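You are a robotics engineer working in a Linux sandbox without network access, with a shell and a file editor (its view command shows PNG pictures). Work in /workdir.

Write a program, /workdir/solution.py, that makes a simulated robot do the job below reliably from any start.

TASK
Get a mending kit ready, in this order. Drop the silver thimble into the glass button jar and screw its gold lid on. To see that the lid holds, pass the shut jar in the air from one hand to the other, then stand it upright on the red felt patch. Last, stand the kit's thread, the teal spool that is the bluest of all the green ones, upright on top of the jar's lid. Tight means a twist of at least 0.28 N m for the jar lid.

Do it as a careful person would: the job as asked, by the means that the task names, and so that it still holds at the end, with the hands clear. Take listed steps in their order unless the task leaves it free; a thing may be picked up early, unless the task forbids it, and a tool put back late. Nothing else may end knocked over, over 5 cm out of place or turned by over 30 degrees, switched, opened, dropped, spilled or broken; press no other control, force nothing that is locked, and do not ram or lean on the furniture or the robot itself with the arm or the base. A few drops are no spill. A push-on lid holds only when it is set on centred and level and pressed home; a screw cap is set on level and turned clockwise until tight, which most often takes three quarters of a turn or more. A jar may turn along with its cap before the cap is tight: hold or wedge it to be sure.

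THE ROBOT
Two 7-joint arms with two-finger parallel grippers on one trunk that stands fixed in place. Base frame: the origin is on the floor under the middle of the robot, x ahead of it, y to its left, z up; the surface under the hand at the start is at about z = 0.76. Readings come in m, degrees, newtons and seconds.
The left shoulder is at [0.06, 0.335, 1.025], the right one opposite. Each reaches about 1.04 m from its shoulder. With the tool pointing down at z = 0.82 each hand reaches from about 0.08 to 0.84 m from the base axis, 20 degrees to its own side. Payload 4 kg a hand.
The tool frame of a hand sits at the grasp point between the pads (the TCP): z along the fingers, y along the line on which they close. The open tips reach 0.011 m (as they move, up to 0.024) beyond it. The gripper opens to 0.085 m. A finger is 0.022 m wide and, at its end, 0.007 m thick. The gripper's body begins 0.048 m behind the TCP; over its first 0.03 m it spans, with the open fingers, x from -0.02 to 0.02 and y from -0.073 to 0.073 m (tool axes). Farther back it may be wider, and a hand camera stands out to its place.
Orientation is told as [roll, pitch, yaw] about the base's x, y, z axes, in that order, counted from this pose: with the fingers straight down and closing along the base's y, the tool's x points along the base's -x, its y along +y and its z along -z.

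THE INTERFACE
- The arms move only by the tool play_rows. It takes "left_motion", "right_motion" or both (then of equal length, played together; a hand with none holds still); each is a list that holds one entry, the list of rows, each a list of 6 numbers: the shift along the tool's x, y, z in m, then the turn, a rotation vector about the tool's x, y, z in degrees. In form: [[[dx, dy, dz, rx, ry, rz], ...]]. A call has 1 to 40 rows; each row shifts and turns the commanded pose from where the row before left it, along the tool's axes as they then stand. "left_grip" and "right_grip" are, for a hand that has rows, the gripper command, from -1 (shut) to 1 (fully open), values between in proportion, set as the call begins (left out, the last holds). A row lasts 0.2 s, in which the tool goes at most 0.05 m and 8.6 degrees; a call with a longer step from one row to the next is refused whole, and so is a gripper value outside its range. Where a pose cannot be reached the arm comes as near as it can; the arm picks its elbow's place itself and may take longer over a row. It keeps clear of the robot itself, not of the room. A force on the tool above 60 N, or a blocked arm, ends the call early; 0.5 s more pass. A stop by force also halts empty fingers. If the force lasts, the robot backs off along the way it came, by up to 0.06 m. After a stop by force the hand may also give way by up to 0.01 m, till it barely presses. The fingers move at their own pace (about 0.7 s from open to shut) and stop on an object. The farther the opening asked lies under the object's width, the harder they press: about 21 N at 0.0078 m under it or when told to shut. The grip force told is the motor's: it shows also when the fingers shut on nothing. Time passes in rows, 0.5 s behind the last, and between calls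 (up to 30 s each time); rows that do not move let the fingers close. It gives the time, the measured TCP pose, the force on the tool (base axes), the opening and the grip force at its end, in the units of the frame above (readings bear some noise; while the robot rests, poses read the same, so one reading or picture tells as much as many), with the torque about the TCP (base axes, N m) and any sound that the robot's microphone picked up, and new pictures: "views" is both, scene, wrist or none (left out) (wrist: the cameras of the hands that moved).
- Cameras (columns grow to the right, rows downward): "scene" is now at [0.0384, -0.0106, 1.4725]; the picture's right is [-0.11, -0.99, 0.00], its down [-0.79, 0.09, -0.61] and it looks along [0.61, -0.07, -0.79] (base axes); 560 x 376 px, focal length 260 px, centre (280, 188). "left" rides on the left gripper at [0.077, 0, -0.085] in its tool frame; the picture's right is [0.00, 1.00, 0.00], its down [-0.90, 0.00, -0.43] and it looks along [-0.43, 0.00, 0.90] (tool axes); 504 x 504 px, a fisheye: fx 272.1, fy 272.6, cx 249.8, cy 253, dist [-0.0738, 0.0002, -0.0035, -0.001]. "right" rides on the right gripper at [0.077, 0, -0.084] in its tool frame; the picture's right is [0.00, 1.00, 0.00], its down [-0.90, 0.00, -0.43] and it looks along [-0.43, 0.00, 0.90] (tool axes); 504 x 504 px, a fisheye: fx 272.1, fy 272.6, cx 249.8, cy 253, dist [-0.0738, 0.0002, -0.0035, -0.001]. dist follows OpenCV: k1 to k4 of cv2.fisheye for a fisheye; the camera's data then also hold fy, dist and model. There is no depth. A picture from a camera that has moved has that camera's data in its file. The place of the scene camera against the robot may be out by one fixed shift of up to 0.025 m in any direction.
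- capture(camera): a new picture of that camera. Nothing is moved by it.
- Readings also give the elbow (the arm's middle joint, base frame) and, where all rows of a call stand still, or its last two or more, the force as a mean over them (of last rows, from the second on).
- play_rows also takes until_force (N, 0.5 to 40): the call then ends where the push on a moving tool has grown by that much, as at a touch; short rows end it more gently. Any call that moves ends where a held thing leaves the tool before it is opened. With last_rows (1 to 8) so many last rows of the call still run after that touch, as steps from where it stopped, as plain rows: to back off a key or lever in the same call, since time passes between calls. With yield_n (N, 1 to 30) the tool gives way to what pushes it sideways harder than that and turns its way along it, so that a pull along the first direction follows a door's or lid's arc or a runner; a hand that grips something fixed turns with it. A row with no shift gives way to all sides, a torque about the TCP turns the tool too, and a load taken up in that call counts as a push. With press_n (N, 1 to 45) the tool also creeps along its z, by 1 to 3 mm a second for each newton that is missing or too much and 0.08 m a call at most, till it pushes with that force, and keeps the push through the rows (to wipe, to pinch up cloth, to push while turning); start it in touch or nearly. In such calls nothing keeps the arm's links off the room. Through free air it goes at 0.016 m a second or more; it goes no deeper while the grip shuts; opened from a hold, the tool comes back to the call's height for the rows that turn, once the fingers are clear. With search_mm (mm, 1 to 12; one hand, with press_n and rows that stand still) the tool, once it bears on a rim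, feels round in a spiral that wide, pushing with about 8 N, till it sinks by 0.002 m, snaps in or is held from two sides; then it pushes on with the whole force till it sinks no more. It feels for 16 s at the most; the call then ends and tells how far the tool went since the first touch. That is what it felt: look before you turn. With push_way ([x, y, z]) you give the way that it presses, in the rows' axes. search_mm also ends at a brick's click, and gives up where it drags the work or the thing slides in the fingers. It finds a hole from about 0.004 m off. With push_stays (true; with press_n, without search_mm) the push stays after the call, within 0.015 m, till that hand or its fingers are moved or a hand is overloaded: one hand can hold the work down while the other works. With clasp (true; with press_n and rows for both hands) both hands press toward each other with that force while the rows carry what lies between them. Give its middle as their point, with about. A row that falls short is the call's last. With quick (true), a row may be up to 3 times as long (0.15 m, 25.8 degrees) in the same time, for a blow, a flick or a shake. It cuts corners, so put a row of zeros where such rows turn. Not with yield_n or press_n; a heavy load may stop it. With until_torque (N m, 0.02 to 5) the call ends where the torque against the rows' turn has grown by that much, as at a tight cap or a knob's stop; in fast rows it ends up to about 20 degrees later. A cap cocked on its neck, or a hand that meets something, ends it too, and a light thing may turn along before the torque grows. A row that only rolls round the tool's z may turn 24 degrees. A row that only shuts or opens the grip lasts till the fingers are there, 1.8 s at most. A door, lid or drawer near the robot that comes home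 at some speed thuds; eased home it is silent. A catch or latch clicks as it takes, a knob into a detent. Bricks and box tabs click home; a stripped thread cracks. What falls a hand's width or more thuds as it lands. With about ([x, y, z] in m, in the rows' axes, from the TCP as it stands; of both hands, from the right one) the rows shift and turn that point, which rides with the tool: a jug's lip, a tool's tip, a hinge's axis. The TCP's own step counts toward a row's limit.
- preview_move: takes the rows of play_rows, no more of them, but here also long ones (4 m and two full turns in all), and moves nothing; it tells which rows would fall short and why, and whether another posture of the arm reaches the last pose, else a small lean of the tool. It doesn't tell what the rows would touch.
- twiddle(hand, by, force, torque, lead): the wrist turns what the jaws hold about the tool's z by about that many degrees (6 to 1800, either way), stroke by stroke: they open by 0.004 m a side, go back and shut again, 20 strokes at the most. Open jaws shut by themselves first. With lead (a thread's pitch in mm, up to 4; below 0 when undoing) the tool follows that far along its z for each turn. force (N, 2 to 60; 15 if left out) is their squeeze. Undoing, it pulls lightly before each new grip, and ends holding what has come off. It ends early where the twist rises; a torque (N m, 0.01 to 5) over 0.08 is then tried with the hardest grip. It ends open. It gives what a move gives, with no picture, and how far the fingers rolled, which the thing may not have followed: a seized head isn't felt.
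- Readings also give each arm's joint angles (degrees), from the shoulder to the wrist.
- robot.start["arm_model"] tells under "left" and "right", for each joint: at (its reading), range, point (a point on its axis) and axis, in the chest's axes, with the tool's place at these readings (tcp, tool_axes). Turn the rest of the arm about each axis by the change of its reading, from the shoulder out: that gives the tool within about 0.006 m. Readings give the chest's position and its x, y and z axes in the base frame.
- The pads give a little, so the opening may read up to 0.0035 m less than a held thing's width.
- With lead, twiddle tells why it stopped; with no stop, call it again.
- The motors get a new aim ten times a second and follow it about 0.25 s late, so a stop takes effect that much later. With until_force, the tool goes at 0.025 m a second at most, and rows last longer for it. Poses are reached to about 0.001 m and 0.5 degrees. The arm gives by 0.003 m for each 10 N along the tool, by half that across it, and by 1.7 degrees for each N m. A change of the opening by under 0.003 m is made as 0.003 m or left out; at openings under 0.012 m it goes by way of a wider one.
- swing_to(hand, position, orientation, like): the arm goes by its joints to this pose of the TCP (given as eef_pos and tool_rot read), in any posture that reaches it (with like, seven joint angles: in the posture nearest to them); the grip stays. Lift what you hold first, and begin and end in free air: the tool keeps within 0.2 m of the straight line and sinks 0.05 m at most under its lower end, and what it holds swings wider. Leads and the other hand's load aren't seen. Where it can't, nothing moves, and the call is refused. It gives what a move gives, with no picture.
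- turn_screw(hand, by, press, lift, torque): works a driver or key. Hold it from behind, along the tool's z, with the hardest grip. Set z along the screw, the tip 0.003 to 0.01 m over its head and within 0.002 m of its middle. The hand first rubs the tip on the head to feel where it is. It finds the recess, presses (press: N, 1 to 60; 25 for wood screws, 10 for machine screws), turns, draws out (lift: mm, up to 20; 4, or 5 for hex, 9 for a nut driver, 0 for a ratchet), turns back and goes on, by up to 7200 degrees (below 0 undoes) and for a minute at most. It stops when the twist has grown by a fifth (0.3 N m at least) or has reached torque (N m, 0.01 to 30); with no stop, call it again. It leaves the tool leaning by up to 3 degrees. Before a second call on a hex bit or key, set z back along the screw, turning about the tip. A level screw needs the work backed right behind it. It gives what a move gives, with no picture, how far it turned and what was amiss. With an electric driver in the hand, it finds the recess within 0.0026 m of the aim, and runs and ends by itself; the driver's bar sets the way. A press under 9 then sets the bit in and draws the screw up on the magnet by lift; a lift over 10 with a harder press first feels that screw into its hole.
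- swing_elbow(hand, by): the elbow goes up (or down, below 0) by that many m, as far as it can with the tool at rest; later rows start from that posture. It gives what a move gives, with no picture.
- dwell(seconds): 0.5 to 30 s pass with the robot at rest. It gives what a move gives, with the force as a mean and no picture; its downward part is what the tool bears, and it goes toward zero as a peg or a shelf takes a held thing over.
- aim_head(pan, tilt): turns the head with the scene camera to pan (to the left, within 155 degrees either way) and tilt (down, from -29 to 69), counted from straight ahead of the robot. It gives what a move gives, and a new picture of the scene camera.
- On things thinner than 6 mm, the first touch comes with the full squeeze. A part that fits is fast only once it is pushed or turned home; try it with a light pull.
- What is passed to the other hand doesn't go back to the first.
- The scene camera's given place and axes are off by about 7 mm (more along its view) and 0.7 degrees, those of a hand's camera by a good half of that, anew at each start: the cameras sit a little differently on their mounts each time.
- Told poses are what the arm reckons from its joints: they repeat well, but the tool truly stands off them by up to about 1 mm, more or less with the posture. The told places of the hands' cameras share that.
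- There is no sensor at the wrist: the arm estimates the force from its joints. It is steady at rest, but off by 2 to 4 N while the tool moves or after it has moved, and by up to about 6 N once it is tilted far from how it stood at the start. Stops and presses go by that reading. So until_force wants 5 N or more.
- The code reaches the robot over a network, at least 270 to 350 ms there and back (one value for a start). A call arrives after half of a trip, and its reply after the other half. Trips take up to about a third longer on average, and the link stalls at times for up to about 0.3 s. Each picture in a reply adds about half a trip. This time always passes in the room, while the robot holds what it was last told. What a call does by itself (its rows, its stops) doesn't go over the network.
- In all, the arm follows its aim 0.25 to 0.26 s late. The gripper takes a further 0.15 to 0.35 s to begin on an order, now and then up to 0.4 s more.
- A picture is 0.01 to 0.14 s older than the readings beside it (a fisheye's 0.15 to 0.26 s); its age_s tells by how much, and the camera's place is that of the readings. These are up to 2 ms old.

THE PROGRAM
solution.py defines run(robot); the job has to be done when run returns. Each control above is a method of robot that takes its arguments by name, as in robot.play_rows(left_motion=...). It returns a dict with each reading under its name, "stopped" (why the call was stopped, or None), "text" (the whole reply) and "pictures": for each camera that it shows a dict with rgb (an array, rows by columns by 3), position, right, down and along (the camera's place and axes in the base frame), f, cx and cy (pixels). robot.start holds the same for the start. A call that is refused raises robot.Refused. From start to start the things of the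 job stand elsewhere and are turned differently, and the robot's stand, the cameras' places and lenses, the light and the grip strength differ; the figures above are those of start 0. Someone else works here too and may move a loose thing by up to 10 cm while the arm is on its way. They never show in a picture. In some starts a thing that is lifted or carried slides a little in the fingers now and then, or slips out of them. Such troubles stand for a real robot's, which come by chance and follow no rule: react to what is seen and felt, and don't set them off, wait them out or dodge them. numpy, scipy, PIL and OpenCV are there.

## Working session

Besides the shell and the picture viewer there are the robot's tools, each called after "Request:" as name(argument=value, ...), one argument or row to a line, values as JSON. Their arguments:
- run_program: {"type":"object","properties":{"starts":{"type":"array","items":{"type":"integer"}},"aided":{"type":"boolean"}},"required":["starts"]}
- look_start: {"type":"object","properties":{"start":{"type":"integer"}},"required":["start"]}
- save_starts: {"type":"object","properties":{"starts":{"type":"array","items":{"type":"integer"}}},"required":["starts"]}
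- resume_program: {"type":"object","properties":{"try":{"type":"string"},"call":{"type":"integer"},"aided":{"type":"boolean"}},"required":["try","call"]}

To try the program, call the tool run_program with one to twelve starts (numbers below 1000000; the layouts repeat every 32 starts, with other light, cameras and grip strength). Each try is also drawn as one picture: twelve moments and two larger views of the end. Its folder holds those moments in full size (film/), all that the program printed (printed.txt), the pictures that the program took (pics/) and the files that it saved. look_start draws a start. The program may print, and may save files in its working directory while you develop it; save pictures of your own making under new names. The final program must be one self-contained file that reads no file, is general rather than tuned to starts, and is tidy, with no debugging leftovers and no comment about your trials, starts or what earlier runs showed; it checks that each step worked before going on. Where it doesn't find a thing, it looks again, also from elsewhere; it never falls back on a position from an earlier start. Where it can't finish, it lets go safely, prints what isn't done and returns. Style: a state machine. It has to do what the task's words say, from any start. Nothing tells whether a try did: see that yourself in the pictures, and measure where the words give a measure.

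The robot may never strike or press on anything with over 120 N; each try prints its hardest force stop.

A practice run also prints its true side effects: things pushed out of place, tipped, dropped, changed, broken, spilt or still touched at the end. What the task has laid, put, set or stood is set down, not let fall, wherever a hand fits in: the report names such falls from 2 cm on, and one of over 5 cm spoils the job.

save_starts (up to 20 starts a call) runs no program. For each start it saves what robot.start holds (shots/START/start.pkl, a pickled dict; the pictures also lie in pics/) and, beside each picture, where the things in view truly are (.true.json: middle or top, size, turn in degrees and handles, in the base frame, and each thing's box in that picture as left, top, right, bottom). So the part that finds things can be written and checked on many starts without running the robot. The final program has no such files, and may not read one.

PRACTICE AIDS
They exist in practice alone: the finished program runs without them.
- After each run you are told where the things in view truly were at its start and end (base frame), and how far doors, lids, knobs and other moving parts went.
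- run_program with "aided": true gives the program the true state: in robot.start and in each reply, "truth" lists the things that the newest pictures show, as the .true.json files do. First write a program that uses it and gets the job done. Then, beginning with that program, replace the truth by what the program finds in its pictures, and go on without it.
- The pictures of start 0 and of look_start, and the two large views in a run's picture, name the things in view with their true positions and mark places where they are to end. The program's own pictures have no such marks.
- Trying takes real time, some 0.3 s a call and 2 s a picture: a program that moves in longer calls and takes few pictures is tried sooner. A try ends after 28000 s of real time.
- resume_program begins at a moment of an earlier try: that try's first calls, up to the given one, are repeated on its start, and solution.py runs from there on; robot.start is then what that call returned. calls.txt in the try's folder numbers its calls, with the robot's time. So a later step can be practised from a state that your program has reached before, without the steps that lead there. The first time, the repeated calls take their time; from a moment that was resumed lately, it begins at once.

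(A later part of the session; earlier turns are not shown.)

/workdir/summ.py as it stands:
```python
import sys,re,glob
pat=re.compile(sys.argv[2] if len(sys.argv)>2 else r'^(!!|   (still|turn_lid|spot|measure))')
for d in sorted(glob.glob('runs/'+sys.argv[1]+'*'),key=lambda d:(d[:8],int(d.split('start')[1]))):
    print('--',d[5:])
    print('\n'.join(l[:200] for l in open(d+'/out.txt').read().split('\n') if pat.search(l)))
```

```bash
cd /workdir && cat src/c_find.py
```

```text
@dataclass
class Sighting:
    """A thing as found in a view. The axis is that of a round body or the long side of the patch."""
    view: View
    colour: str  # the view's field in which the shape shows
    shape: object  # gives the body's points from middle and axis
    middle: np.ndarray
    axis: np.ndarray
    support: float  # 0 to 1: how well the picture bears it out

    @property
    def lying(self):
        return abs(self.axis[2]) < 0.5

    @property
    def body(self):
        return self.shape(self.middle, self.axis)

    def still_in(self, view, within=0.005):
        """Whether another view shows the thing in the same place."""
        shift, support = fit(view, getattr(view, self.colour), lambda p: self.body + at(p, 0), [0, 0], [0.004] * 2,
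                             0.05, spans=(12, 6, 4, 3), ridge=self.shape is collar_shape)
        DEBUG(f"still_in {np.round(shift * 1e3, 1)} {support:.2f}")
        return support > 0.3 and np.linalg.norm(shift) < within


def DEBUG(text):
    pass


def collar_shape(middle, axis=UP, grown=0.0):
    return lathe(middle, axis, [(COLLAR_HEIGHT - JAR_HEIGHT / 2, COLLAR_RADIUS + grown)])


def jar_lid_shape(middle, axis=UP):
    return lid_shape(middle + (SHUT_HEIGHT - JAR_HEIGHT / 2 - LID_HEIGHT / 2 + 0.002) * axis, axis)


def thimble_shape(middle, axis):
    half = THIMBLE_HEIGHT / 2
    return lathe(middle, axis, [(-half, THIMBLE_RADIUS), (0.004, 0.0082), (0.008, 0.0066), (half, 0.0025)])


def lid_shape(middle, axis=UP, grown=0.0):
    radius = LID_RADIUS + grown
    return lathe(middle, axis, [(-LID_HEIGHT / 2, radius), (LID_HEIGHT / 2 - 0.0015, radius)])


def spool_shape(middle, axis):
    return lathe(middle, axis, [(-0.0235, 0.0158), (-0.021, 0.0173), (0.021, 0.0173), (0.0235, 0.0158)])


def patch_shape(middle, axis):
    sides = np.array([np.cross(UP, axis), axis, UP]) * PATCH_SIZE[:, None]
    return middle + (np.array(list(np.ndindex(2, 2, 2))) - 0.5) @ sides


def pads_shape():
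    """The tips and inner faces of the open pads, in the tool frame."""
    corners = [(-0.01, 0, 0), (0.01, 0, 0), (0.01, 0.0076, 0), (0.01, 0.0076, 0.004), (-0.01, 0, 0.03)]
    return np.array([[(x, side * (0.0422 + out), 0.0104 - back) for x, out, back in corners] for side in (-1, 1)])


def measure_mount(view, light, tcp, axes):
    """How the camera truly sits on the hand, from where it sees the open pads."""
    pads = (tcp + pads_shape() @ axes.T - view.origin) @ view.axes.T

    def shape(mount):
        return view.origin + (pads @ Rotation.from_rotvec(mount[3:], degrees=True).as_matrix() + mount[:3]) @ view.axes

    spread = [0.0025, 0.0025, 0.005, 0.2, 0.2, 0.2]
    return fit(view, -np.minimum(light, 0.75), shape, np.zeros(6), spread, 0.2, spans=(22, 14, 8, 4, 3))


def bare_table(view, grid, z=TABLE):
    """Which cells show bare table, and by how much each differs from the brightness round it."""
    rgb = view.sample(view.rgb, grid.points(z))
    light = rgb.mean(axis=2)
    level = np.clip(light * 160, 0, 255).astype(np.uint8)
    ground = cv2.medianBlur(level, int(0.025 / grid.cell) * 2 + 1) / 160 + 0.004
    contrast = np.abs(light - ground) / ground
    tint = np.ptp(rgb, axis=2) / (light + 0.05)
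    return (contrast < 0.14) & (tint < 0.2) & (ground > 0.45), contrast, tint


def silver_on_table(view, points):
    """How far the body of these points looks like plain metal with bare table all round it (0 to 1)."""
    def loop(scale):
        scaled = points.mean(axis=0) + scale * (points - points.mean(axis=0))
        start, end, share = outline(view, scaled[None], 40)
        return view.sample(view.rgb, scaled[start] + share[:, None] * (scaled[end] - scaled[start]))

    around = np.vstack([loop(1.6), loop(2.1)])
    table = np.median(around, axis=0) + 0.001
    around, inside = around / table, np.vstack([loop(0.35), loop(0.7)]) / table
    bare = (np.abs(around.mean(axis=1) - 0.95) < 0.2) & (np.ptp(around, axis=1) < 0.1)
    metal = (inside.mean(axis=1) > 0.3) & (np.ptp(inside, axis=1) < 0.2)
    shaded = np.percentile(inside.mean(axis=1), 25) < 0.88
    return (bare.mean() * metal.mean()) ** 2 * shaded * (table.min() > 0.5)


def find_thimble(view, grid):
    z, low = TABLE + THIMBLE_HEIGHT / 2, TABLE + THIMBLE_RADIUS - 0.001
    bare, contrast, tint = bare_table(view, grid, z)
    contrast = np.minimum(contrast, 0.25)
    score = grid.ring(contrast, 0, 0.009) - 2 * grid.ring(contrast, 0.018, 0.026)
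    score[(grid.ring(bare, 0.018, 0.026) < 0.7) | (grid.ring(tint, 0, 0.009) > 0.2)] = 0
    for xy in grid.peaks(score, 0.02, count=10):
        spans = (max(0.004 * view.focal[0] / np.linalg.norm(at(xy, z) - view.origin), 2), 2.5, 2)
        pose, support = fit(view, view.shade, lambda p: thimble_shape(at(p, z), UP), xy, [0.004] * 2, 0.06, spans)
        best = Sighting(view, "shade", thimble_shape, at(pose, z), UP, support)
        if silver_on_table(view, best.body) < 0.4:
            continue
        for angle in range(0, 360, 45) if support < 0.85 else ():
            pose, support = fit(view, view.shade, lambda p: thimble_shape(at(p, low), heading(p[2])),
                                [*xy, angle], [0.004, 0.004, 20], 0.06, spans)
            if support - 0.1 > best.support:
                best = replace(best, middle=at(pose, low), axis=heading(pose[2]), support=support - 0.1)
        best.support *= silver_on_table(view, best.body)
        if best.support > 0.5:
            yield best


def find_open_jar(view, grid):
    z = TABLE + JAR_HEIGHT / 2
    gold = np.minimum(view.sample(view.gold, grid.points(TABLE + COLLAR_HEIGHT)), 0.3)
    score = grid.ring(gold, 0.0235, 0.0275) - np.maximum(grid.ring(gold, 0.013, 0.02), grid.ring(gold, 0.031, 0.036))
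    for xy in grid.peaks(score, 0.03):
        pose, support = fit(view, view.gold, lambda p: collar_shape(at(p, z), UP, p[2]),
                            [*xy, 0], [0.004, 0.004, 0.002], 0.04, spans=(4, 3), ridge=True)
        if support > 0.55 and abs(pose[2]) < 0.0018:
            yield Sighting(view, "gold", collar_shape, at(pose, z), UP, support)


def find_lid(view, grid, z=TABLE + LID_HEIGHT / 2):
    gold = np.minimum(view.sample(view.gold, grid.points(z + 0.003)), 0.25)
    score = grid.ring(gold, 0.02, 0.027) - grid.ring(gold, 0.033, 0.04)
    for xy in grid.peaks(score, 0.04):
        pose, support = fit(view, view.gold, lambda p: lid_shape(at(p, z), UP, p[2]),
                            [*xy, 0], [0.004, 0.004, 0.002], 0.06, spans=(7, 4, 3))
        if support > 0.55 and abs(pose[2]) < 0.002:
            yield Sighting(view, "gold", lid_shape, at(pose, z), UP, support)


def find_shut_jar(view, grid):
    for lid in find_lid(view, grid, SHUT_LID_Z + 0.002):
        yield replace(lid, shape=jar_lid_shape, middle=at(lid.middle, TABLE + JAR_HEIGHT / 2))


def find_patch(view, grid):
    z = TABLE + PATCH_SIZE[2] / 2
    red = view.sample(view.red, grid.points(z)) > 0.28
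    area = PATCH_SIZE[0] * PATCH_SIZE[1]
    score = grid.ring(red, 0, 0.05) - grid.ring(red, 0.066, 0.085)
    for xy in grid.peaks(score, 0.15, count=3, gap=0.1):
        near = red & (np.hypot(grid.x - xy[0], grid.y - xy[1]) < 0.09)
        cells = np.stack([grid.x[near], grid.y[near]], axis=1).astype(np.float32)
        centre, _, turn = cv2.minAreaRect(cells)
        pose, support = max((fit(view, view.red, lambda p: patch_shape(at(p, z), heading(p[2])), [*centre, angle],
                                 [0.01, 0.01, 10], 0.1, spans=(14, 8, 4, 3)) for angle in (turn, turn + 90)),
                            key=lambda result: result[1])
        if support > 0.4 and near.sum() * grid.cell ** 2 < 1.4 * area:
            yield Sighting(view, "red", patch_shape, at(pose, z), heading(pose[2]), support)


def blueness(rgb):
    """0 for a pure green, 1 for a green with as much blue in it as green."""
    return (rgb[..., 2] - rgb[..., 0]) / np.maximum(rgb[..., 1] - rgb[..., 0], 0.01)


def teal_field(view, least):
    return view.green * np.clip((blueness(cv2.GaussianBlur(view.rgb, (0, 0), 1.2)) - least) / 0.1, 0, 1)


def find_spool(view, grid, floor=TABLE):
    """The bluest of the green spools on the grid, lying or standing."""
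    points = grid.points(floor + 0.025)
    green = view.sample(view.green, points) > 0.25
    blue = blueness(grid.ring(view.sample(view.rgb, points) * green[..., None], 0, 0.011))
    blue[grid.ring(green, 0, 0.011) < 0.9] = 0
    for xy in grid.peaks(blue, TEAL, count=1):
        least = blue.max() - 0.2
        field = teal_field(view, least)
        same = (view.sample(field, points) > 0.2) & (np.hypot(grid.x - xy[0], grid.y - xy[1]) < 0.045)
        xy = [grid.x[same].mean(), grid.y[same].mean()]
        pixels = view.focal[0] / np.linalg.norm(at(xy, floor) - view.origin)
        spans = (0.012 * pixels, 0.006 * pixels, 3, 3)
        z = floor + SPOOL_LENGTH / 2
        pose, support = fit(view, field, lambda p: spool_shape(at(p, z), UP), xy, [0.008] * 2, 0.1, spans)
        best = Sighting(view, "green", spool_shape, at(pose, z), UP, support)
        z = floor + SPOOL_RADIUS
        for angle in range(0, 180, 30):
            pose, support = fit(view, field, lambda p: spool_shape(at(p, z), heading(p[2])),
                                [*xy, angle], [0.008, 0.008, 25], 0.1, spans)
            if support > best.support:
                best = replace(best, middle=at(pose, z), axis=heading(pose[2]), support=support)
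        if best.support > 0.35:
            best.support = min((blue.max() - 0.3) / 0.38, 1.0)
            yield best


def jar_contents(view, jar):
    """The floor of the open jar as seen from above, for comparing before and after."""
    grid = Grid(-0.03, 0.03, -0.03, 0.03, 0.001)
    rgb = view.sample(view.rgb, grid.points(TABLE + 0.015) + at(jar, 0))
    return cv2.GaussianBlur(rgb, (0, 0), 1.0)[np.hypot(grid.x, grid.y) < 0.028]


def clearance_map(view, grid, ignore=None):
    """Each cell's distance from anything that is not bare table; ignore holds the points of a body to leave out."""
    z = TABLE + 0.012
    bare = bare_table(view, grid, z)[0]
    if ignore is not None:
        mask = np.zeros(view.raw.shape[:2], np.float32)
        cv2.fillConvexPoly(mask, cv2.convexHull(view.project(ignore).astype(np.int32)), 1.0)
        bare |= view.sample(cv2.dilate(mask, np.ones((9, 9))), grid.points(z)) > 0.5
    bare = cv2.morphologyEx(bare.astype(np.uint8), cv2.MORPH_CLOSE, np.ones((3, 3)))
    return np.minimum(cv2.distanceTransform(bare, cv2.DIST_L2, 3) * grid.cell, 0.3)
```

```bash
cd /workdir && cat src/d_arm.py
```

```text
class Trouble(Exception):
    """A step did not work; the job goes on from what is then the case."""


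class Slip(Trouble):
    def __init__(self, thing, place):
        super().__init__(f"the {thing} slipped out of the fingers")
        self.thing, self.place = thing, place


class GiveUp(Exception):
    """The job cannot be finished."""


@dataclass
class Load:
    """What a hand holds: its middle in the tool frame and the tool's tilt at which it is upright."""
    thing: str
    width: float
    middle: np.ndarray
    upright: float


def tool_axes(aim):
    """The tool's x, y, z as columns. An aim is (the camera side's heading, the fingers' tilt that way)."""
    out, tilt = heading(aim[0]), np.radians(aim[1])
    x = np.cos(tilt) * out + np.sin(tilt) * UP
    z = np.sin(tilt) * out - np.cos(tilt) * UP
    return np.array([x, np.cross(z, x), z]).T


def tip_reach(opening):
    """How far the finger tips stand out beyond the TCP."""
    return float(np.interp(opening, [0.035, 0.054, 0.064, FULL_OPEN], [0.024, 0.0206, 0.018, 0.011]))


class Rig:
    """The robot with its latest readings; after every call it checks that no load is lost."""

    def __init__(self, robot):
        self.robot = robot
        self.readings = dict(robot.start)
        self.arms = (Arm(self, "left", 1), Arm(self, "right", -1))

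    def call(self, control, **arguments):
        try:
            reply = getattr(self.robot, control)(**arguments)
        except self.robot.Refused as refusal:
            raise Trouble(f"{control} was refused: {refusal}") from refusal
        self.readings.update(reply)
        for arm in self.arms:
            told = f"({arm.side} hand): the held thing left" in (reply.get("stopped") or "")
            if arm.load and (told or arm.width < 0.7 * arm.load.width):
                thing, arm.load = arm.load.thing, None
                raise Slip(thing, arm.tcp)
        return reply


class Arm:
    FINGERS_DOWN = np.diag([-1.0, 1.0, -1.0])
    CAMERA = np.array([0.077, 0.0, -0.085])
    WRIST_LENGTH, WRIST_REACH = 0.31, 0.715

    def __init__(self, rig, side, sign):
        self.rig, self.side, self.sign = rig, side, sign
        self.shoulder = np.array(rig.readings["chest position"]) + [0.06, sign * 0.335, 0.0]
        self.home = np.array([0.49, sign * 0.42, TABLE + 0.27])
        self.load = None
        self.sideways = False  # wrist bent up, to hold the jar from the side
        self.mount = np.zeros(6)
        self.backdrop = View(rig.readings["pictures"][side]).light

    def read(self, name):
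        return self.rig.readings[f"{self.side}_{name}"]

    @property
    def tcp(self):
        return np.array(self.read("eef_pos"))

    @property
    def axes(self):
        return Rotation.from_euler("xyz", self.read("tool_rot"), degrees=True).as_matrix() @ self.FINGERS_DOWN

    @property
    def aim(self):
        axes = self.axes
        side = nearest_turn(bearing(axes[:, 1]) + 90, self.radial(self.tcp))
        return np.array([side, np.degrees(np.arctan2(axes[2, 0], -axes[2, 2]))])

    @property
    def width(self):
        return self.read("grip_width")

    @property
    def load_middle(self):
        return self.tcp + self.axes @ self.load.middle

    def holds(self, thing):
        return self.load is not None and self.load.thing == thing

    def radial(self, point):
        return bearing(point - self.shoulder)

    def reaches(self, point, aim):
        wrist = point - self.WRIST_LENGTH * tool_axes(aim)[:, 2]
        return np.linalg.norm(wrist - self.shoulder) < self.WRIST_REACH

    def level_heading(self, point, wrist_distance):
        """The heading of a level hand at the point that keeps the wrist that far from the shoulder."""
        distance, hand = apart(point, self.shoulder), 0.3
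        cosine = (distance ** 2 + hand ** 2 - wrist_distance ** 2) / (2 * distance * hand)
        return self.radial(point) - self.sign * np.degrees(np.arccos(np.clip(cosine, -1, 1)))

    def play(self, rows, opening=None, **options):
        options[f"{self.side}_motion"] = [[[float(value) for value in row] for row in rows]]
        if opening is not None:
            options[f"{self.side}_grip"] = float(np.clip(2 * opening / FULL_OPEN - 1, -1, 1))
        return self.rig.call("play_rows", **options)["stopped"]

    def rows(self, stops, step, turn):
        point, axes, aim = self.tcp, self.axes, self.aim
        rows = []
        for goal, goal_aim in stops:
            origin, swing = point, np.zeros(2) if goal_aim is None else np.array(goal_aim) - aim
            count = int(np.ceil(max(np.linalg.norm(goal - origin) / step, np.linalg.norm(swing) / turn, 1)))
            for share in np.arange(1, count + 1) / count:
                next_point, next_axes = origin + share * (goal - origin), tool_axes(aim + share * swing)
                rows.append([*(axes.T @ (next_point - point)),
                             *Rotation.from_matrix(axes.T @ next_axes).as_rotvec(degrees=True)])
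                point, axes = next_point, next_axes
            aim = aim + swing
        return rows

    def go(self, *stops, step=0.035, turn=7.0, opening=None, exact=False):
        """Move through (point, aim) stops in free air; an aim of None is kept."""
        rows = self.rows(stops, step, turn)
        for first in range(0, len(rows), 40):
            stopped = self.play(rows[first:first + 40], opening)
            if stopped:
                raise Trouble(f"the {self.side} arm was {stopped}")
        miss = np.linalg.norm(self.tcp - stops[-1][0])
        if miss > 0.015:
            raise Trouble(f"the {self.side} arm fell {miss:.3f} m short")
        if miss > (0.001 if exact else 0.003):
            self.play(self.rows(stops[-1:], step, turn))

    def travel(self, point, aim, height=TABLE + 0.165, **options):
        """Go up, across above everything that stands in the middle of the table, and down."""
        height = max(height, point[2])
        stops = [(at(self.tcp, height), None)] if self.tcp[2] < height - 0.005 else []
        stops += [(at(point, height), aim)] + ([(point, aim)] if point[2] < height else [])
        self.go(*stops, **options)

    def feel(self, point, force, step=0.004):
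        """Move slowly toward the point; tell whether something was touched on the way."""
        return bool(self.play(self.rows([(point, None)], step, 7.0)[:40], until_force=force))

    def swing(self, point, aim, joints):
        orientation = Rotation.from_matrix(tool_axes(aim) @ self.FINGERS_DOWN).as_euler("xyz", degrees=True)
        self.rig.call("swing_to", hand=self.side, position=[float(value) for value in point],
                      orientation=orientation.tolist(), like=joints)
        if np.linalg.norm(self.tcp - point) > 0.015:
            raise Trouble(f"the {self.side} arm did not swing through")

    def turn_sideways(self):
        if not self.sideways:
            self.travel(np.array([0.47, 0.2, TABLE + 0.32]), (-20, 0))
            self.swing(np.array([0.55, 0.12, TABLE + 0.26]), (-65, SIDE_TILT), [5, 50, 0, 115, 60, -60, 0])
            self.sideways = True

    def turn_down(self):
        if self.sideways:
            self.travel(np.array([0.55, 0.12, TABLE + 0.26]), (-65, SIDE_TILT))
            self.swing(np.array([0.47, 0.2, TABLE + 0.32]), (-20, 0), [20, 10, 0, 90, 0, 80, 0])
            self.sideways = False

    def park(self):
        """Wait at the arm's own side of the table, fingers down and elbow up."""
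        self.turn_down()
        aim = (self.radial(self.home), 0)
        if abs(self.aim[0] - self.radial(self.tcp)) > 140 and self.tcp[2] > TABLE + 0.26:
            self.swing(self.home, aim, [0, 20, 0, 90, 0, 70, 0])
        if np.linalg.norm(self.tcp - self.home) > 0.01:
            self.travel(self.home, aim, opening=None if self.load else FULL_OPEN)
        joints = self.read("joint angles")
        if abs(joints[0]) > 60 or abs(joints[2]) > 50 or joints[1] < 0 or joints[5] < 20:
            self.swing(self.home, aim, [0, 20, 0, 90, 0, 70, 0])

    def grip(self, opening):
        self.play([[0] * 6], opening)

    def take(self, thing, middle, width, upright):
        """Shut the fingers on a thing of that width whose middle is there."""
        self.grip(0)
        if abs(self.width - width) > 0.0055:
            raise Trouble(f"the {self.side} hand shut to {self.width:.3f} m on the {thing}")
        self.load = Load(thing, self.width, self.axes.T @ (middle - self.tcp) * [1, 0, 1], upright)

    def release(self, opening):
        self.load = None
        self.grip(opening)

    def withdraw(self, distance=0.085):
        self.go((self.tcp - distance * self.axes[:, 2], None), step=0.02)

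    def pose_for(self, middle, side):
        """The pose that holds the load upright with its middle at that place."""
        aim = (side, self.load.upright)
        return middle - tool_axes(aim) @ self.load.middle, aim

    def lower_until_borne(self, z):
        """Lower the load, whose middle should come to rest at z, until something bears it."""
        for _ in range(2):
            if not self.feel(self.tcp + (z - 0.012 - self.load_middle[2]) * UP, 6):
                raise Trouble(f"nothing bears the {self.load.thing}")
            if self.load_middle[2] < z + 0.004:
                return

    def look(self):
        """A picture of the hand's camera; open fingers in it also tell how the camera sits."""
        picture = self.rig.call("capture", camera=self.side)["pictures"][self.side]
        if self.width > FULL_OPEN - 0.001 and abs(self.aim[1]) < 60:
            view = View(picture)
            self.backdrop = np.maximum(self.backdrop, view.light)
            mount, support = measure_mount(view, self.backdrop, self.tcp, self.axes)
            if support > 0.4:
                self.mount = mount
        return View(picture, self.mount)

    def measure_load(self, view, field, shape):
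        """Follow a load that has slid or turned between the pads."""
        tcp, axes, load = self.tcp, self.axes, self.load

        def held(pose):
            tilt = np.radians(pose[3])
            return shape(tcp + axes @ pose[:3], axes @ [np.sin(tilt), 0, -np.cos(tilt)])

        pose, support = max((fit(view, field, held, [*load.middle, load.upright + turn], [0.005, 0.001, 0.005, 10],
                                 0.08, spans=(20, 12, 6, 4, 3)) for turn in (0, -20, 20)), key=lambda result: result[1])
        if support > 0.6:
            load.middle = pose[:3] * [1, 0, 1]
            if abs(pose[3] - load.upright) > 10:
                load.upright = pose[3]
```

```bash
cd /workdir && sed -n 1,320p src/e_job.py
```

```text
@dataclass
class Grip:
    """A pose in which to shut the fingers, and the poses that lead to it."""
    arm: Arm
    point: np.ndarray
    aim: tuple
    room: float = 0.0  # the least gap between the hand and other things

    @property
    def near(self):
        return self.point - 0.08 * tool_axes(self.aim)[:, 2] + 0.015 * np.sin(np.radians(self.aim[1])) * UP

    @property
    def above(self):
        return at(self.near - 0.02 * tool_axes(self.aim)[:, 2], max(self.near[2] + 0.02, TABLE + 0.16))


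def gap_to_jar(tcp, aim, opening, jar):
    """The least distance between the hand, taken as a few balls, and the standing jar."""
    balls = [(0, side * y, z, radius) for side in (-1, 1) for y, z, radius in
             ((opening / 2 + 0.006, 0.015, 0.012), (opening / 2 + 0.008, -0.01, 0.012), (0.055, -0.045, 0.02), (0.055, -0.08, 0.02))]
    balls = np.array(balls + [(0, 0, z, 0.045) for z in (-0.1, -0.15, -0.2)] + [(0.08, 0, -0.1, 0.028)])
    centres = tcp + balls[:, :3] @ tool_axes(aim).T
    out = np.maximum(np.linalg.norm(centres[:, :2] - jar[:2], axis=1) - JAR_RADIUS, 0)
    return np.min(np.hypot(out, np.maximum(centres[:, 2] - TABLE - SHUT_HEIGHT, 0)) - balls[:, 3])


class State(Enum):
    SURVEY = "survey"
    PICK_THIMBLE = "pick_thimble"
    DROP_THIMBLE = "drop_thimble"
    CHECK_THIMBLE = "check_thimble"
    PICK_LID = "pick_lid"
    HOLD_JAR = "hold_jar"
    SEAT_LID = "seat_lid"
    SCREW_LID = "screw_lid"
    PASS_JAR = "pass_jar"
    STAND_JAR = "stand_jar"
    CHECK_JAR = "check_jar"
    FETCH_SPOOL = "fetch_spool"
    TAKE_SPOOL = "take_spool"
    STAND_SPOOL = "stand_spool"
    CHECK_SPOOL = "check_spool"
    RECOVER = "recover"
    DONE = "done"


class Step(Enum):
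    THIMBLE_IN = "thimble in the jar"
    LID_ON = "lid on the jar"
    LID_TIGHT = "lid tight"
    JAR_PASSED = "jar passed from hand to hand"
    JAR_PLACED = "jar on the patch"
    SPOOL_PLACED = "spool on the lid"


THIMBLE, JAR, LID, PATCH, SPOOL = "thimble", "jar", "lid", "patch", "spool"
WORK_AREA = Grid(0.26, 1.04, -0.55, 0.62, 0.002)
LOOKOUTS = ((0.5, -0.2, 0), (0.5, 0.0, 0), (0.5, 0.2, 0), (0.48, 0.4, 0), (0.66, -0.03, 45), (0.56, 0.16, 35))  # x, y, tilt
LID_DEPTH = 0.0165  # from the TCP to the middle of the held lid
SIDE_GRIP_Z = TABLE + 0.045


class Job:
    def __init__(self, robot):
        self.rig = Rig(robot)
        self.left, self.right = self.rig.arms
        self.done = set()
        self.known = {}  # the latest sighting of each thing
        self.lost_at = {}  # where a thing was when it went missing
        self.mistaken = []  # (thing, place) where a close look did not bear a sighting out
        self.overview = None
        self.empty_jar = None
        self.turned = 0.0

    def run(self):
        state, visits = State.SURVEY, Counter()
        try:
            while state is not State.DONE:
                visits[state] += 1
                if visits[state] > (14 if state is State.RECOVER else 8):
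                    raise GiveUp(f"{state.value} was tried too often")
                try:
                    state = getattr(self, state.value)()
                except Trouble as trouble:
                    print(f"{state.value}: {trouble}")
                    if isinstance(trouble, Slip):
                        self.lose(trouble.thing, trouble.place)
                    state = State.RECOVER
            print("The mending kit is ready.")
        except GiveUp as reason:
            self.let_go()
            print(f"Stopped: {reason}. Not done: " + ", ".join(step.value for step in Step if step not in self.done))

    # Finding things

    def find(self, thing, view, grid):
        finder = {THIMBLE: find_thimble, PATCH: find_patch, LID: find_lid, SPOOL: find_spool,
                  JAR: find_shut_jar if Step.LID_ON in self.done else find_open_jar}[thing]
        on_jar = {LID: SHUT_LID_Z + 0.006, SPOOL: TABLE + PATCH_SIZE[2] + SHUT_HEIGHT}.get(thing)
        if on_jar and JAR in self.known and thing in self.lost_at and apart(self.place(JAR), view.origin) < 0.25:
            found = [seen for seen in finder(view, Grid.around(self.place(JAR), 0.06), on_jar)
                     if apart(seen.middle, self.place(JAR)) < LID_RADIUS]
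            if found:
                return found
        return list(finder(view, grid))

    def lose(self, thing, place):
        self.known.pop(thing, None)
        self.lost_at[thing] = place

    def place(self, thing):
        if thing not in self.known:
            self.search(thing)
        return self.known[thing].middle

    def spot(self, thing, view):
        """Find a thing in a close picture, first where it was and then farther round."""
        place = self.place(thing)
        for reach in (0.035, 0.16):
            found = [seen for seen in self.find(thing, view, Grid.around(place, reach + 0.07 * (thing != SPOOL)))
                     if apart(seen.middle, place) < reach and seen.support > (0.65 if thing == THIMBLE else 0.4)]
            if found:
                return max(found, key=lambda seen: seen.support)
        return None

    def agree(self, thing, sightings, least=0.75):
        """Note the place that the most and best sightings agree on; tell whether there is one."""
        def weight(seen):
            doubts = sum(name == thing and apart(seen.middle, place) < 0.025 for name, place in self.mistaken)
            return 0.5 ** doubts * sum(other.support ** 3 for other in sightings if apart(other.middle, seen.middle) < 0.03)

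        best = max(sightings, key=lambda seen: weight(seen) - 0.01 * np.linalg.norm(seen.middle - seen.view.origin), default=None)
        if best is None or weight(best) < least:
            return False
        self.known[thing] = best
        return True

    def look_with_head(self):
        self.overview = View(self.rig.call("aim_head", pan=0, tilt=50)["pictures"]["scene"])
        return self.overview

    def search(self, thing):
        """Look over the table with the head, then with the hands from one place after another."""
        hands = [arm for arm in reversed(self.rig.arms) if not arm.holds(JAR)]
        for arm in hands:
            arm.park()
        sightings = self.find(thing, self.look_with_head(), WORK_AREA)
        hint = self.lost_at.get(thing, max(sightings, key=lambda seen: seen.support).middle if sightings else (0.5, 0.0))
        for x, y, tilt in sorted(LOOKOUTS, key=lambda lookout: apart((lookout[0] + lookout[2] / 250, lookout[1]), hint)):
            arm, point = self.left if y > 0.05 else self.right, np.array([x, y, TABLE + 0.26])
            if arm in hands:
                arm.travel(point, (0.7 * arm.radial(point), tilt))
                sightings += self.find(thing, arm.look(), WORK_AREA)
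                arm.park()
                if self.agree(thing, sightings):
                    return
        if not self.agree(thing, sightings, 0.25):
            raise GiveUp(f"the {thing} is nowhere to be seen")

    def close_in(self, thing, go_and_look):
        """Look from close by, and follow the thing until it is seen where the hand expects it."""
        for _ in range(6):
            place = self.place(thing)
            seen = self.spot(thing, go_and_look(self.known[thing]))
            if seen is None:
                self.mistaken.append((thing, place))
                self.lose(thing, place)
                continue
            self.known[thing] = seen
            if np.linalg.norm(seen.middle - place) < 0.02:
                return seen
        raise Trouble(f"the {thing} was not seen where it was expected")

    def free_spot(self, near):
        """A bare place in the middle of the table that both hands reach."""
        grid = Grid(0.3, 0.8, -0.36, 0.3, 0.004)
        room = clearance_map(self.overview, grid)
        for thing in (JAR, PATCH):
            place = self.place(thing)
            room = np.minimum(room, np.hypot(grid.x - place[0], grid.y - place[1]) - 0.06)
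        score = np.minimum(room, 0.1) - 0.15 * np.hypot(grid.x - near[0], grid.y - near[1])
        for arm in self.rig.arms:
            score[np.hypot(grid.x - arm.shoulder[0], grid.y - arm.shoulder[1]) > 0.655] = -1
        score[grid.x < 0.45] = -1
        return next(grid.peaks(score, -1))

    # Gripping from above

    def make_way(self, arm):
        other = self.right if arm is self.left else self.left
        if not other.holds(JAR):
            other.park()

    def plan_grip(self, arm, seen, depth, width, opening, sides=None, prefer=None):
        """The most upright pose within reach that keeps clear of the jar and of the thing's neighbours."""
        radial = arm.radial(seen.middle)
        sides = radial + np.arange(-105, 106, 15) if sides is None else [nearest_turn(side, radial) for side in sides]
        jar = self.place(JAR)
        floor = TABLE if seen.middle[2] < TABLE + JAR_HEIGHT / 2 else seen.middle[2] - 0.02
        grid = Grid.around(seen.middle, 0.1)
        clear = clearance_map(seen.view, grid, seen.body) if floor == TABLE and seen.view else None
        reach = np.linspace(width / 2 + 0.007, opening / 2 + 0.012, 3)
        pads = np.array([(x, side * y, depth) for x in (-0.008, 0.008) for y in reach for side in (-1, 1)])
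        best = None
        for aim in ((side, tilt) for side in sides if abs(side - radial) < 150 for tilt in range(0, 63, 3)):
            axes = tool_axes(aim)
            point = seen.middle - depth * axes[:, 2]
            lowest = point[2] + tip_reach(width) * axes[2, 2] - 0.011 * axes[2, 0]
            grip = Grip(arm, point + max(floor + 0.003 - lowest, 0) * UP, aim, 0.03)
            if not (arm.reaches(grip.point, aim) and arm.reaches(grip.above, aim)):
                continue
            if floor == TABLE:
                grip.room = min(grip.room, *(gap_to_jar(point, aim, wide, jar) for point, wide in
                                             ((grip.point, opening), (grip.near, FULL_OPEN))))
            if clear is not None:
                grip.room = min(grip.room, float(grid.read(clear, grip.point + pads @ axes.T).min()) * 2)
            cost = aim[1] + 0.05 * abs(aim[0] - (radial if prefer is None else prefer)) - 2500 * min(grip.room, 0.018)
            if best is None or cost < best[0]:
                best = cost, grip
        return best[1] if best else None

    def hover(self, grip):
        if grip is None:
            raise GiveUp("the thing to pick up is out of reach")
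        arm = grip.arm
        self.make_way(arm)
        if np.linalg.norm(arm.tcp - grip.near) > 0.025 or np.abs(arm.aim - grip.aim).max() > 4:
            arm.travel(grip.above, grip.aim, height=grip.above[2], opening=FULL_OPEN)
        arm.go((grip.near, grip.aim))
        return arm

    def reach_in(self, grip, opening, seen):
        """Bring the open fingers round the thing, unless a last look shows that it has gone."""
        arm = self.hover(grip)
        arm.go((grip.point - 0.04 * arm.axes[:, 2], grip.aim), step=0.012, opening=opening)
        if not seen.still_in(arm.look()):
            arm.go((grip.near, None), opening=FULL_OPEN)
            return False
        if arm.feel(grip.point, 12, step=0.005):
            raise Trouble(f"the {arm.side} hand met something on its way in")
        return True

    # States

    def survey(self):
        def look_from_above(seen):
            self.left.travel(at(seen.middle, TABLE + 0.2) - 0.03 * heading(0), (0, 0))
            return self.left.look()

        views = []
        for arm in self.rig.arms:
            arm.park()
        for arm in self.rig.arms:
            views += [arm.look(), View(self.rig.robot.start["pictures"][arm.side], arm.mount)]
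        views.append(self.look_with_head())
        for thing in (JAR, THIMBLE, LID, PATCH):
            self.agree(thing, [seen for view in views for seen in self.find(thing, view, WORK_AREA)])
        self.close_in(PATCH, look_from_above)
        return State.PICK_THIMBLE

    def pick_thimble(self):
        def plan(seen):
            arm = min(self.rig.arms, key=lambda arm: max(apart(place, arm.shoulder) for place in (seen.middle, self.place(JAR))))
            sides = [bearing(seen.axis), bearing(-seen.axis)] if seen.lying else None
            return (self.plan_grip(arm, seen, 0.016, 2 * THIMBLE_RADIUS, 0.045, sides)
                    or self.plan_grip(arm, seen, 0.016, 2 * THIMBLE_RADIUS, 0.045))

        seen = self.close_in(THIMBLE, lambda seen: self.hover(plan(seen)).look())
        grip = plan(seen)
        if not self.reach_in(grip, 0.045, seen):
            return State.PICK_THIMBLE
        grip.arm.take(THIMBLE, seen.middle, 2 * THIMBLE_RADIUS, 0)
        grip.arm.go((grip.near, None), (grip.above, None), step=0.02)
        return State.DROP_THIMBLE

    def look_into_jar(self, arm, seen):
        aims = [(arm.radial(seen.middle), tilt) for tilt in range(0, 60, 5)]
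        aim = next((aim for aim in aims if arm.reaches(at(seen.middle, TABLE + 0.15), aim)), aims[-1])
        self.make_way(arm)
        arm.travel(at(seen.middle - tool_axes(aim) @ arm.CAMERA, TABLE + 0.165), aim)
        return arm.look()

    def drop_thimble(self):
        arm = next(arm for arm in self.rig.arms if arm.holds(THIMBLE))
        jar = self.close_in(JAR, lambda seen: self.look_into_jar(arm, seen))
        self.empty_jar = arm, jar_contents(jar.view, jar.middle)
        point = at(jar.middle, TABLE + JAR_HEIGHT + 0.013 + 0.0002 * arm.aim[1]) - arm.axes @ arm.load.middle
        arm.go((point + 0.02 * UP, None), (point, None), step=0.015)
        if not jar.still_in(arm.look()):
            self.empty_jar = None
            return State.DROP_THIMBLE
        arm.release(0.032)
        return State.CHECK_THIMBLE

    def check_thimble(self):
        (arm, before), self.empty_jar = self.empty_jar, None
        jar = self.close_in(JAR, lambda seen: self.look_into_jar(arm, seen))
        after = jar_contents(jar.view, jar.middle)
        change = np.abs(after * np.median(before / (after + 0.01)) - before).max(axis=1)
        if (change > 0.15).sum() < 50:
            print("check_thimble: the thimble is not in the jar")
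            return State.PICK_THIMBLE
        self.done.add(Step.THIMBLE_IN)
        return State.PICK_LID

    def wait_aside(self):
        jar = self.place(JAR)
        self.right.travel(np.array([0.5, min(-0.3, jar[1] - 0.17), TABLE + 0.165]), (-30, self.right.load.upright), step=0.025)

    def pick_lid(self):
        def plan(seen):
            return self.plan_grip(self.right, seen, LID_DEPTH, 2 * LID_RADIUS, FULL_OPEN, prefer=-30)

        seen = self.close_in(LID, lambda seen: self.hover(plan(seen)).look())
        grip = plan(seen)
        if not self.reach_in(grip, FULL_OPEN, seen):
            return State.PICK_LID
        self.right.take(LID, seen.middle, 2 * LID_RADIUS, grip.aim[1])
```

```bash
cd /workdir && sed -n 320,620p src/e_job.py
```

```text
        self.right.take(LID, seen.middle, 2 * LID_RADIUS, grip.aim[1])
        self.right.go((grip.near, None), step=0.02)
        self.wait_aside()
        return State.HOLD_JAR

    def side_pose(self, jar):
        return at(jar, SIDE_GRIP_Z), (self.left.level_heading(jar, 0.37), SIDE_TILT)

    def look_from_side(self, seen):
        point, aim = self.side_pose(seen.middle)
        if self.right.holds(LID) and apart(self.right.tcp, point) < 0.15:
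            self.wait_aside()
        self.left.turn_sideways()
        self.left.travel(point - 0.09 * tool_axes(aim)[:, 2] + 0.02 * UP, aim, height=TABLE + 0.19, opening=FULL_OPEN)
        return self.left.look()

    def hold_jar(self):
        left, before = self.left, self.place(JAR)
        jar = self.close_in(JAR, self.look_from_side)
        if apart(jar.middle, before) < 0.005:
            jar.middle = (jar.middle + 2 * before) / 3
        point, aim = self.side_pose(jar.middle)
        left.go((point - 0.048 * tool_axes(aim)[:, 2], aim), step=0.012)
        if not jar.still_in(left.look(), within=0.007):
            left.withdraw(0.045)
            return State.HOLD_JAR
        left.go((point, aim), step=0.012)
        left.take(JAR, jar.middle, 2 * JAR_RADIUS, SIDE_TILT)
        if Step.JAR_PASSED in self.done:
            left.go((left.tcp + 0.02 * UP, None), step=0.01)
            return State.STAND_JAR
        if apart(jar.middle, self.right.shoulder) > 0.66:
            self.set_jar_down(self.free_spot(jar.middle), TABLE, lift=0.015)
        return State.SCREW_LID if Step.LID_ON in self.done else State.SEAT_LID

    def set_jar_down(self, xy, floor, lift):
        left = self.left
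        point, aim = left.pose_for(at(xy, floor + JAR_HEIGHT / 2), self.side_pose(at(xy, floor))[1][0])
        height = max(left.tcp[2], point[2] + lift)
        left.go((at(left.tcp, height), None), (at(point, height), aim), (point + 0.015 * UP, aim), step=0.018, turn=4)
        self.known[JAR].middle = at(xy, TABLE + JAR_HEIGHT / 2)
        left.lower_until_borne(floor + JAR_HEIGHT / 2)

    def stroke_range(self):
        """The right hand's headings between which its fingers keep clear of the left hand's camera."""
        side = self.left.aim[0]
        return side + 45, max(side - 45, self.right.radial(self.place(JAR)) - 155)

    def seat_lid(self):
        right, side = self.right, self.stroke_range()[0]
        right.travel(at(self.place(JAR), TABLE + 0.17) - 0.035 * heading(side), (side, right.load.upright), step=0.025)
        view = right.look()
        right.measure_load(view, view.gold, lid_shape)
        jar = self.spot(JAR, view)
        if jar is not None and apart(jar.middle, self.left.load_middle) < 0.012:
            self.known[JAR] = jar
        rim = TABLE + JAR_HEIGHT + LID_HEIGHT / 2
        point, aim = right.pose_for(at(self.place(JAR), rim + 0.008), side)
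        right.go((point + 0.015 * UP, aim), (point, aim), step=0.02, exact=True)
        for _ in range(2):
            if not right.feel(right.tcp + (rim - 0.02 - right.load_middle[2]) * UP, 6, step=0.003):
                raise Trouble("the lid met no jar")
            if right.load_middle[2] < rim + 0.003:
                break
        if right.load_middle[2] > rim - 0.0045:
            right.play([[0] * 6] * 3, press_n=8, search_mm=6, push_way=(-right.axes[2]).tolist())
        if right.load_middle[2] > rim - 0.0045:
            raise Trouble("the lid did not sink onto the neck")
        self.known[JAR].middle = (self.place(JAR) + at(right.load_middle, self.place(JAR)[2])) / 2
        self.done.add(Step.LID_ON)
        self.turned = 0.0
        right.release(0.068)
        return State.SCREW_LID

    def regrip_lid(self, side):
        right, point = self.right, at(self.place(JAR), SHUT_LID_Z + LID_DEPTH - 0.001)
        if np.linalg.norm(right.tcp - point) > 0.02:
            right.travel(point + 0.03 * UP, (side, 0), opening=0.068)
        right.go((point, (side, 0)), exact=True)
        right.take(LID, at(point, SHUT_LID_Z), 2 * LID_RADIUS, 0)

    def turn_lid(self, angle, step, **options):
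        """One clockwise stroke; tell whether the twist stopped it, and the twist that the fingers then let go of."""
        right, start = self.right, self.right.aim[0]
        stopped = right.play([[0, 0, 0, 0, 0, step]] * int(angle / step), **options)
        self.turned += start - right.aim[0]
        loaded = right.read("wrist_torque")[2]
        right.release(0.068)
        return bool(stopped) and "torque" in stopped, loaded - right.read("wrist_torque")[2]

    def screw_lid(self):
        high, low = self.stroke_range()
        for _ in range(24):
            self.regrip_lid(high)
            stopped, twist = self.turn_lid(high - low, 5, press_n=4, until_torque=0.28)
            if stopped or twist > 0.25:
                self.regrip_lid(min(high, max(self.right.aim[0], low + 20)))
                stopped, twist = self.turn_lid(15, 1.5, until_torque=0.7)
                if stopped or twist > 0.3:
                    self.done.add(Step.LID_TIGHT)
                    return State.PASS_JAR
            if self.turned > 720:
                break
        raise GiveUp("the lid does not get tight")

    def pass_jar(self):
        left, right = self.rig.arms
        if left.holds(JAR):
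            left.release(FULL_OPEN)
            left.withdraw()
        else:
            self.close_in(JAR, self.look_from_side)
        point, aim = self.side_pose(self.place(JAR))
        self.regrip_lid(aim[0] + 10)
        right.load.thing = JAR
        right.go((right.tcp + 0.055 * UP, None), step=0.012)
        jar = right.load_middle + (TABLE + JAR_HEIGHT / 2 - SHUT_LID_Z) * UP
        point = point + (jar[2] - TABLE - JAR_HEIGHT / 2) * UP
        left.go((point - 0.06 * tool_axes(aim)[:, 2], aim), (point, aim), step=0.015)
        left.take(JAR, jar, 2 * JAR_RADIUS, SIDE_TILT)
        right.release(0.075)
        right.withdraw()
        right.park()
        self.done.add(Step.JAR_PASSED)
        return State.STAND_JAR

    def stand_jar(self):
        self.set_jar_down(self.place(PATCH), TABLE + PATCH_SIZE[2], lift=0.02)
        self.left.release(FULL_OPEN)
        self.left.withdraw()
        return State.CHECK_JAR

    def jar_is_on_patch(self, margin):
        offset, along = at(self.place(JAR) - self.place(PATCH), 0), self.known[PATCH].axis
        return abs(offset @ along) < 0.012 + margin and abs(offset @ np.cross(UP, along)) < margin

    def check_jar(self):
        self.left.go((self.left.tcp + 0.06 * UP, None))
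        view = self.left.look()
        jar, patch = self.spot(JAR, view), self.spot(PATCH, view)
        for thing, seen in ((JAR, jar), (PATCH, patch)):
            if seen is None:
                self.lose(thing, self.place(thing))
            else:
                self.known[thing] = seen
        if not self.jar_is_on_patch(0.006):
            print("check_jar: the jar is not in the middle of the patch")
            return State.HOLD_JAR
        self.done.add(Step.JAR_PLACED)
        return State.FETCH_SPOOL

    def plan_spool(self, seen):
        """A grip on the spool and its kind: the left hand's round the waist if there is room, else one to fetch it with."""
        along = [bearing(seen.axis), bearing(-seen.axis)] if seen.lying else None
        waist = [self.plan_grip(arm, seen, 0.0095 if seen.lying else 0.016, 2 * SPOOL_RADIUS, 0.062, along, prefer=80)
                 for arm in self.rig.arms]
        if waist[0] and waist[0].room > 0.008 and waist[0].aim[1] <= 45:
            return waist[0], "direct"
        ends = [self.plan_grip(arm, seen, 0.01, SPOOL_LENGTH, FULL_OPEN, np.add(along, 90)) for arm in self.rig.arms if seen.lying]
        for kind, grips in (("ends", ends), ("waist", waist)):
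            if any(grips):
                return min(filter(None, grips), key=lambda grip: grip.aim[1]), kind
        return None, None

    def fetch_spool(self):
        self.left.turn_down()
        seen = self.close_in(SPOOL, lambda seen: self.hover(self.plan_spool(seen)[0]).look())
        grip, kind = self.plan_spool(seen)
        if kind == "direct":
            return State.TAKE_SPOOL
        by_ends = kind == "ends"
        if by_ends:
            grip.point = grip.point + 0.004 * tool_axes(grip.aim)[:, 0]
        if not self.reach_in(grip, FULL_OPEN if by_ends else 0.062, seen):
            return State.FETCH_SPOOL
        arm = grip.arm
        arm.take(SPOOL, seen.middle, SPOOL_LENGTH if by_ends else 2 * SPOOL_RADIUS, 0 if by_ends else grip.aim[1])
        axis = arm.axes.T @ seen.axis
        arm.go((grip.point + 0.05 * UP - 0.03 * arm.axes[:, 2], None), (grip.above, None), step=0.018)
        middle = at(self.free_spot((0.53, -0.08)), TABLE + (SPOOL_RADIUS if seen.lying else SPOOL_LENGTH / 2))
        point, aim = arm.pose_for(middle, -10 if by_ends else arm.radial(middle) - arm.sign * 70)
        arm.travel(point + 0.015 * UP, aim, step=0.022)
        arm.lower_until_borne(middle[2])
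        self.known[SPOOL] = replace(seen, middle=middle, axis=arm.axes @ axis, view=None)
        arm.release(arm.width + 0.02)
        arm.withdraw()
        return State.FETCH_SPOOL

    def take_spool(self):
        seen = self.known[SPOOL]
        grip = self.plan_spool(seen)[0]
        if not self.reach_in(grip, 0.062, seen):
            return State.FETCH_SPOOL
        self.left.take(SPOOL, seen.middle, 2 * SPOOL_RADIUS, grip.aim[1] - 90 * seen.lying)
        self.left.go((grip.near, None), (grip.above, None), step=0.02)
        return State.STAND_SPOOL

    def stand_spool(self):
        left = self.left

        def look_at_lid(seen):
            side = left.level_heading(seen.middle, 0.41) + 180
            left.travel(at(seen.middle, TABLE + 0.2) - 0.03 * heading(side), (side, 0), step=0.025)
            return left.look()

        jar = self.close_in(JAR, look_at_lid)
        left.measure_load(jar.view, jar.view.green, spool_shape)
        middle = at(jar.middle, TABLE + PATCH_SIZE[2] + SHUT_HEIGHT + SPOOL_LENGTH / 2)
        side = left.aim[0]
        left.go(left.pose_for(middle + 0.035 * UP, side), step=0.02, turn=6)
        view = left.look()
        left.measure_load(view, view.green, spool_shape)
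        left.go(left.pose_for(middle + 0.012 * UP, side), step=0.015)
        left.lower_until_borne(middle[2])
        self.known[SPOOL] = replace(self.known[SPOOL], middle=middle, axis=UP, view=None)
        left.release(0.06)
        left.withdraw()
        return State.CHECK_SPOOL

    def check_spool(self):
        stands = self.known[SPOOL].still_in(self.left.look(), within=0.01)
        self.left.park()
        if not stands:
            self.lose(SPOOL, self.place(SPOOL))
            print("check_spool: the spool does not stand in the middle of the lid")
            return State.FETCH_SPOOL
        self.done.add(Step.SPOOL_PLACED)
        return State.DONE

    def clear_hand(self, arm):
        """Open a hand that holds nothing and bring it out of the work."""
        arm.release(min(arm.width + (0.03 if arm.sideways else 0.016), FULL_OPEN))
        if arm.tcp[2] < TABLE + 0.19:
            arm.withdraw()
        arm.park()

    def put_jar_down(self, arm):
        arm.feel(arm.tcp - 0.1 * UP, 6)
        self.known[JAR].middle = at(arm.load_middle, TABLE + JAR_HEIGHT / 2)
        arm.load = None

    def recover(self):
        left, right = self.rig.arms
        self.rig.call("dwell", seconds=2)
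        if left.holds(JAR) and right.holds(LID) and Step.LID_ON not in self.done:
            self.wait_aside()
            return State.SEAT_LID
        if right.holds(LID) and Step.LID_ON in self.done:
            right.load = None
        for arm in (right, left):
            if arm.holds(JAR):
                self.put_jar_down(arm)
            if arm.load is None:
                self.clear_hand(arm)
        if Step.THIMBLE_IN not in self.done:
            if left.load or right.load:
                return State.DROP_THIMBLE
            return State.CHECK_THIMBLE if self.empty_jar else State.PICK_THIMBLE if self.overview else State.SURVEY
        if Step.LID_ON not in self.done:
            return State.HOLD_JAR if right.load else State.PICK_LID
        if Step.JAR_PLACED not in self.done:
            return State.PASS_JAR if Step.LID_TIGHT in self.done and Step.JAR_PASSED not in self.done else State.HOLD_JAR
        self.let_go()
        return State.FETCH_SPOOL

    def let_go(self):
        """Set down whatever the hands hold and bring them clear."""
        for arm in self.rig.arms:
            try:
                if arm.holds(JAR):
                    self.put_jar_down(arm)
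                elif arm.load:
                    xy = self.free_spot(arm.tcp)
                    arm.travel(at(xy, TABLE + 0.07), (arm.radial(at(xy, 0)), 0), step=0.022)
                    arm.feel(at(xy, TABLE + 0.015), 6)
                    if arm.load.thing in self.known:
                        self.known[arm.load.thing].middle[:2] = xy
                elif np.linalg.norm(arm.tcp - arm.home) < 0.01:
                    continue
                self.clear_hand(arm)
            except (Trouble, GiveUp) as trouble:
                print(f"letting go: {trouble}")


def run(robot):
    Job(robot).run()
```

```bash
cd /workdir && python3 summ.py 013 '^(!!|   (still|turn_lid))'
```

```text
-- 013_start13
   still_in [-0.4 -1.1] 0.85
   still_in [-0.1 -0.6] 0.61
   still_in [-0.2  0.3] 1.00
!! pick_lid: the lid slipped out of the fingers
   still_in [ 0.3 -0. ] 1.00
   still_in [0.1 0.3] 0.86
   turn_lid (False, 0.05) turned 90
   turn_lid (False, 0.06) turned 180
   turn_lid (True, -0.08) turned 253
   turn_lid (False, 0.51) turned 267
   still_in [-1.4 -1.1] 0.86
   still_in [ 0.1 -0.6] 0.72
   still_in [ 1.4 -2.3] 0.71
!! The mending kit is ready.
-- 013_start14
   still_in [0. 0.] 0.00
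   still_in [ 0.6 -0.1] 0.88
   still_in [ 0.6 -0.4] 0.64
   still_in [0.2 0.1] 1.00
   still_in [ 0.3 -0.3] 0.90
   turn_lid (False, 0.039999999999999994) turned 65
   turn_lid (False, 0.03) turned 130
   turn_lid (False, 0.06) turned 195
   turn_lid (False, 0.42) turned 259
   turn_lid (True, 0.04) turned 273
   still_in [-0.3 -0.2] 0.88
   still_in [0.1 0.8] 0.79
   still_in [-0.1 -3.1] 0.74
!! The mending kit is ready.
-- 013_start15
   still_in [-0.4 -0.3] 1.00
   still_in [-0.2  0.5] 0.68
   still_in [ 0.2 -0.1] 0.89
   still_in [-0.2  0.8] 0.96
   turn_lid (False, 0.05) turned 90
   turn_lid (False, 0.0) turned 180
   turn_lid (True, -0.15) turned 248
   turn_lid (False, 0.41) turned 262
   still_in [-0.6 -0.3] 0.99
   still_in [-0.5 -0.3] 0.95
   still_in [ 0.5 -2.1] 0.71
!! The mending kit is ready.
-- 013_start16
   still_in [-0.2 -0.1] 0.89
   still_in [ 0.1 -0.7] 0.68
   still_in [0.6 0.3] 1.00
   still_in [0.1 0.5] 0.66
   turn_lid (False, 0.04000000000000001) turned 90
   turn_lid (False, 0.07) turned 180
   turn_lid (True, -0.06) turned 256
   turn_lid (False, 0.52) turned 270
   still_in [-0.   0.3] 0.89
   still_in [-0.   0.1] 0.86
   still_in [-0.3 -1.1] 0.71
!! The mending kit is ready.
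-- 013_start17
   still_in [ 0.4 -0. ] 0.86
   still_in [-0.3 -0.1] 0.62
   still_in [0.5 0.1] 1.00
   still_in [-0.5  0.1] 0.90
   turn_lid (False, 0.0) turned 80
   turn_lid (False, 0.03) turned 160
   turn_lid (False, 0.12) turned 240
   turn_lid (True, -0.38) turned 257
   turn_lid (False, 0.57) turned 271
   still_in [-0.3 -0.5] 0.93
   still_in [0.3 0. ] 0.89
   still_in [-1.4 -1.1] 0.71
!! The mending kit is ready.
-- 013_start18
   still_in [-0.2  0.3] 0.81
   still_in [ 0.6 -1.1] 0.60
   still_in [ 0.6 -0.2] 1.00
   still_in [-0.4  1. ] 0.97
   turn_lid (False, 0.09) turned 55
   turn_lid (False, -0.02) turned 109
   turn_lid (False, -0.1) turned 164
   turn_lid (False, -0.09) turned 219
   turn_lid (True, -0.16999999999999998) turned 254
   turn_lid (False, 0.49000000000000005) turned 268
   still_in [ 0.4 -0.4] 0.85
   still_in [-0.3 -1.1] 0.78
   still_in [1.2 0.2] 0.71
!! The mending kit is ready.
-- 013_start19
   still_in [0. 0.] 0.00
   still_in [ 0.6 -0.2] 0.95
   still_in [-0.1  0.2] 0.69
   still_in [-0.4  0.1] 1.00
   still_in [0.  0.4] 0.99
   turn_lid (False, 0.11000000000000001) turned 80
   turn_lid (True, -0.049999999999999996) turned 97
   turn_lid (False, 0.04000000000000001) turned 112
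   turn_lid (False, 0.06) turned 192
   turn_lid (True, -0.04) turned 223
   turn_lid (False, 0.05000000000000002) turned 238
   turn_lid (True, -0.31) turned 257
   turn_lid (False, 0.62) turned 271
   still_in [-0.4 -0.1] 1.00
   still_in [-0.2  0.4] 0.93
   still_in [ 1.4 -0.5] 0.70
!! The mending kit is ready.
-- 013_start20
   still_in [-0.8 -0.3] 0.95
   still_in [-0.7  0.2] 0.51
   still_in [0.6 0.3] 1.00
   still_in [-0.3 -0.2] 0.75
   turn_lid (False, 0.03) turned 90
   turn_lid (False, -0.08) turned 180
   turn_lid (True, -0.34) turned 260
   turn_lid (True, -0.06000000000000001) turned 267
   still_in [-0.2 -0.4] 0.90
   still_in [-0.2 -0.3] 0.95
   still_in [-1.3 -3.3] 0.72
!! The mending kit is ready.
```

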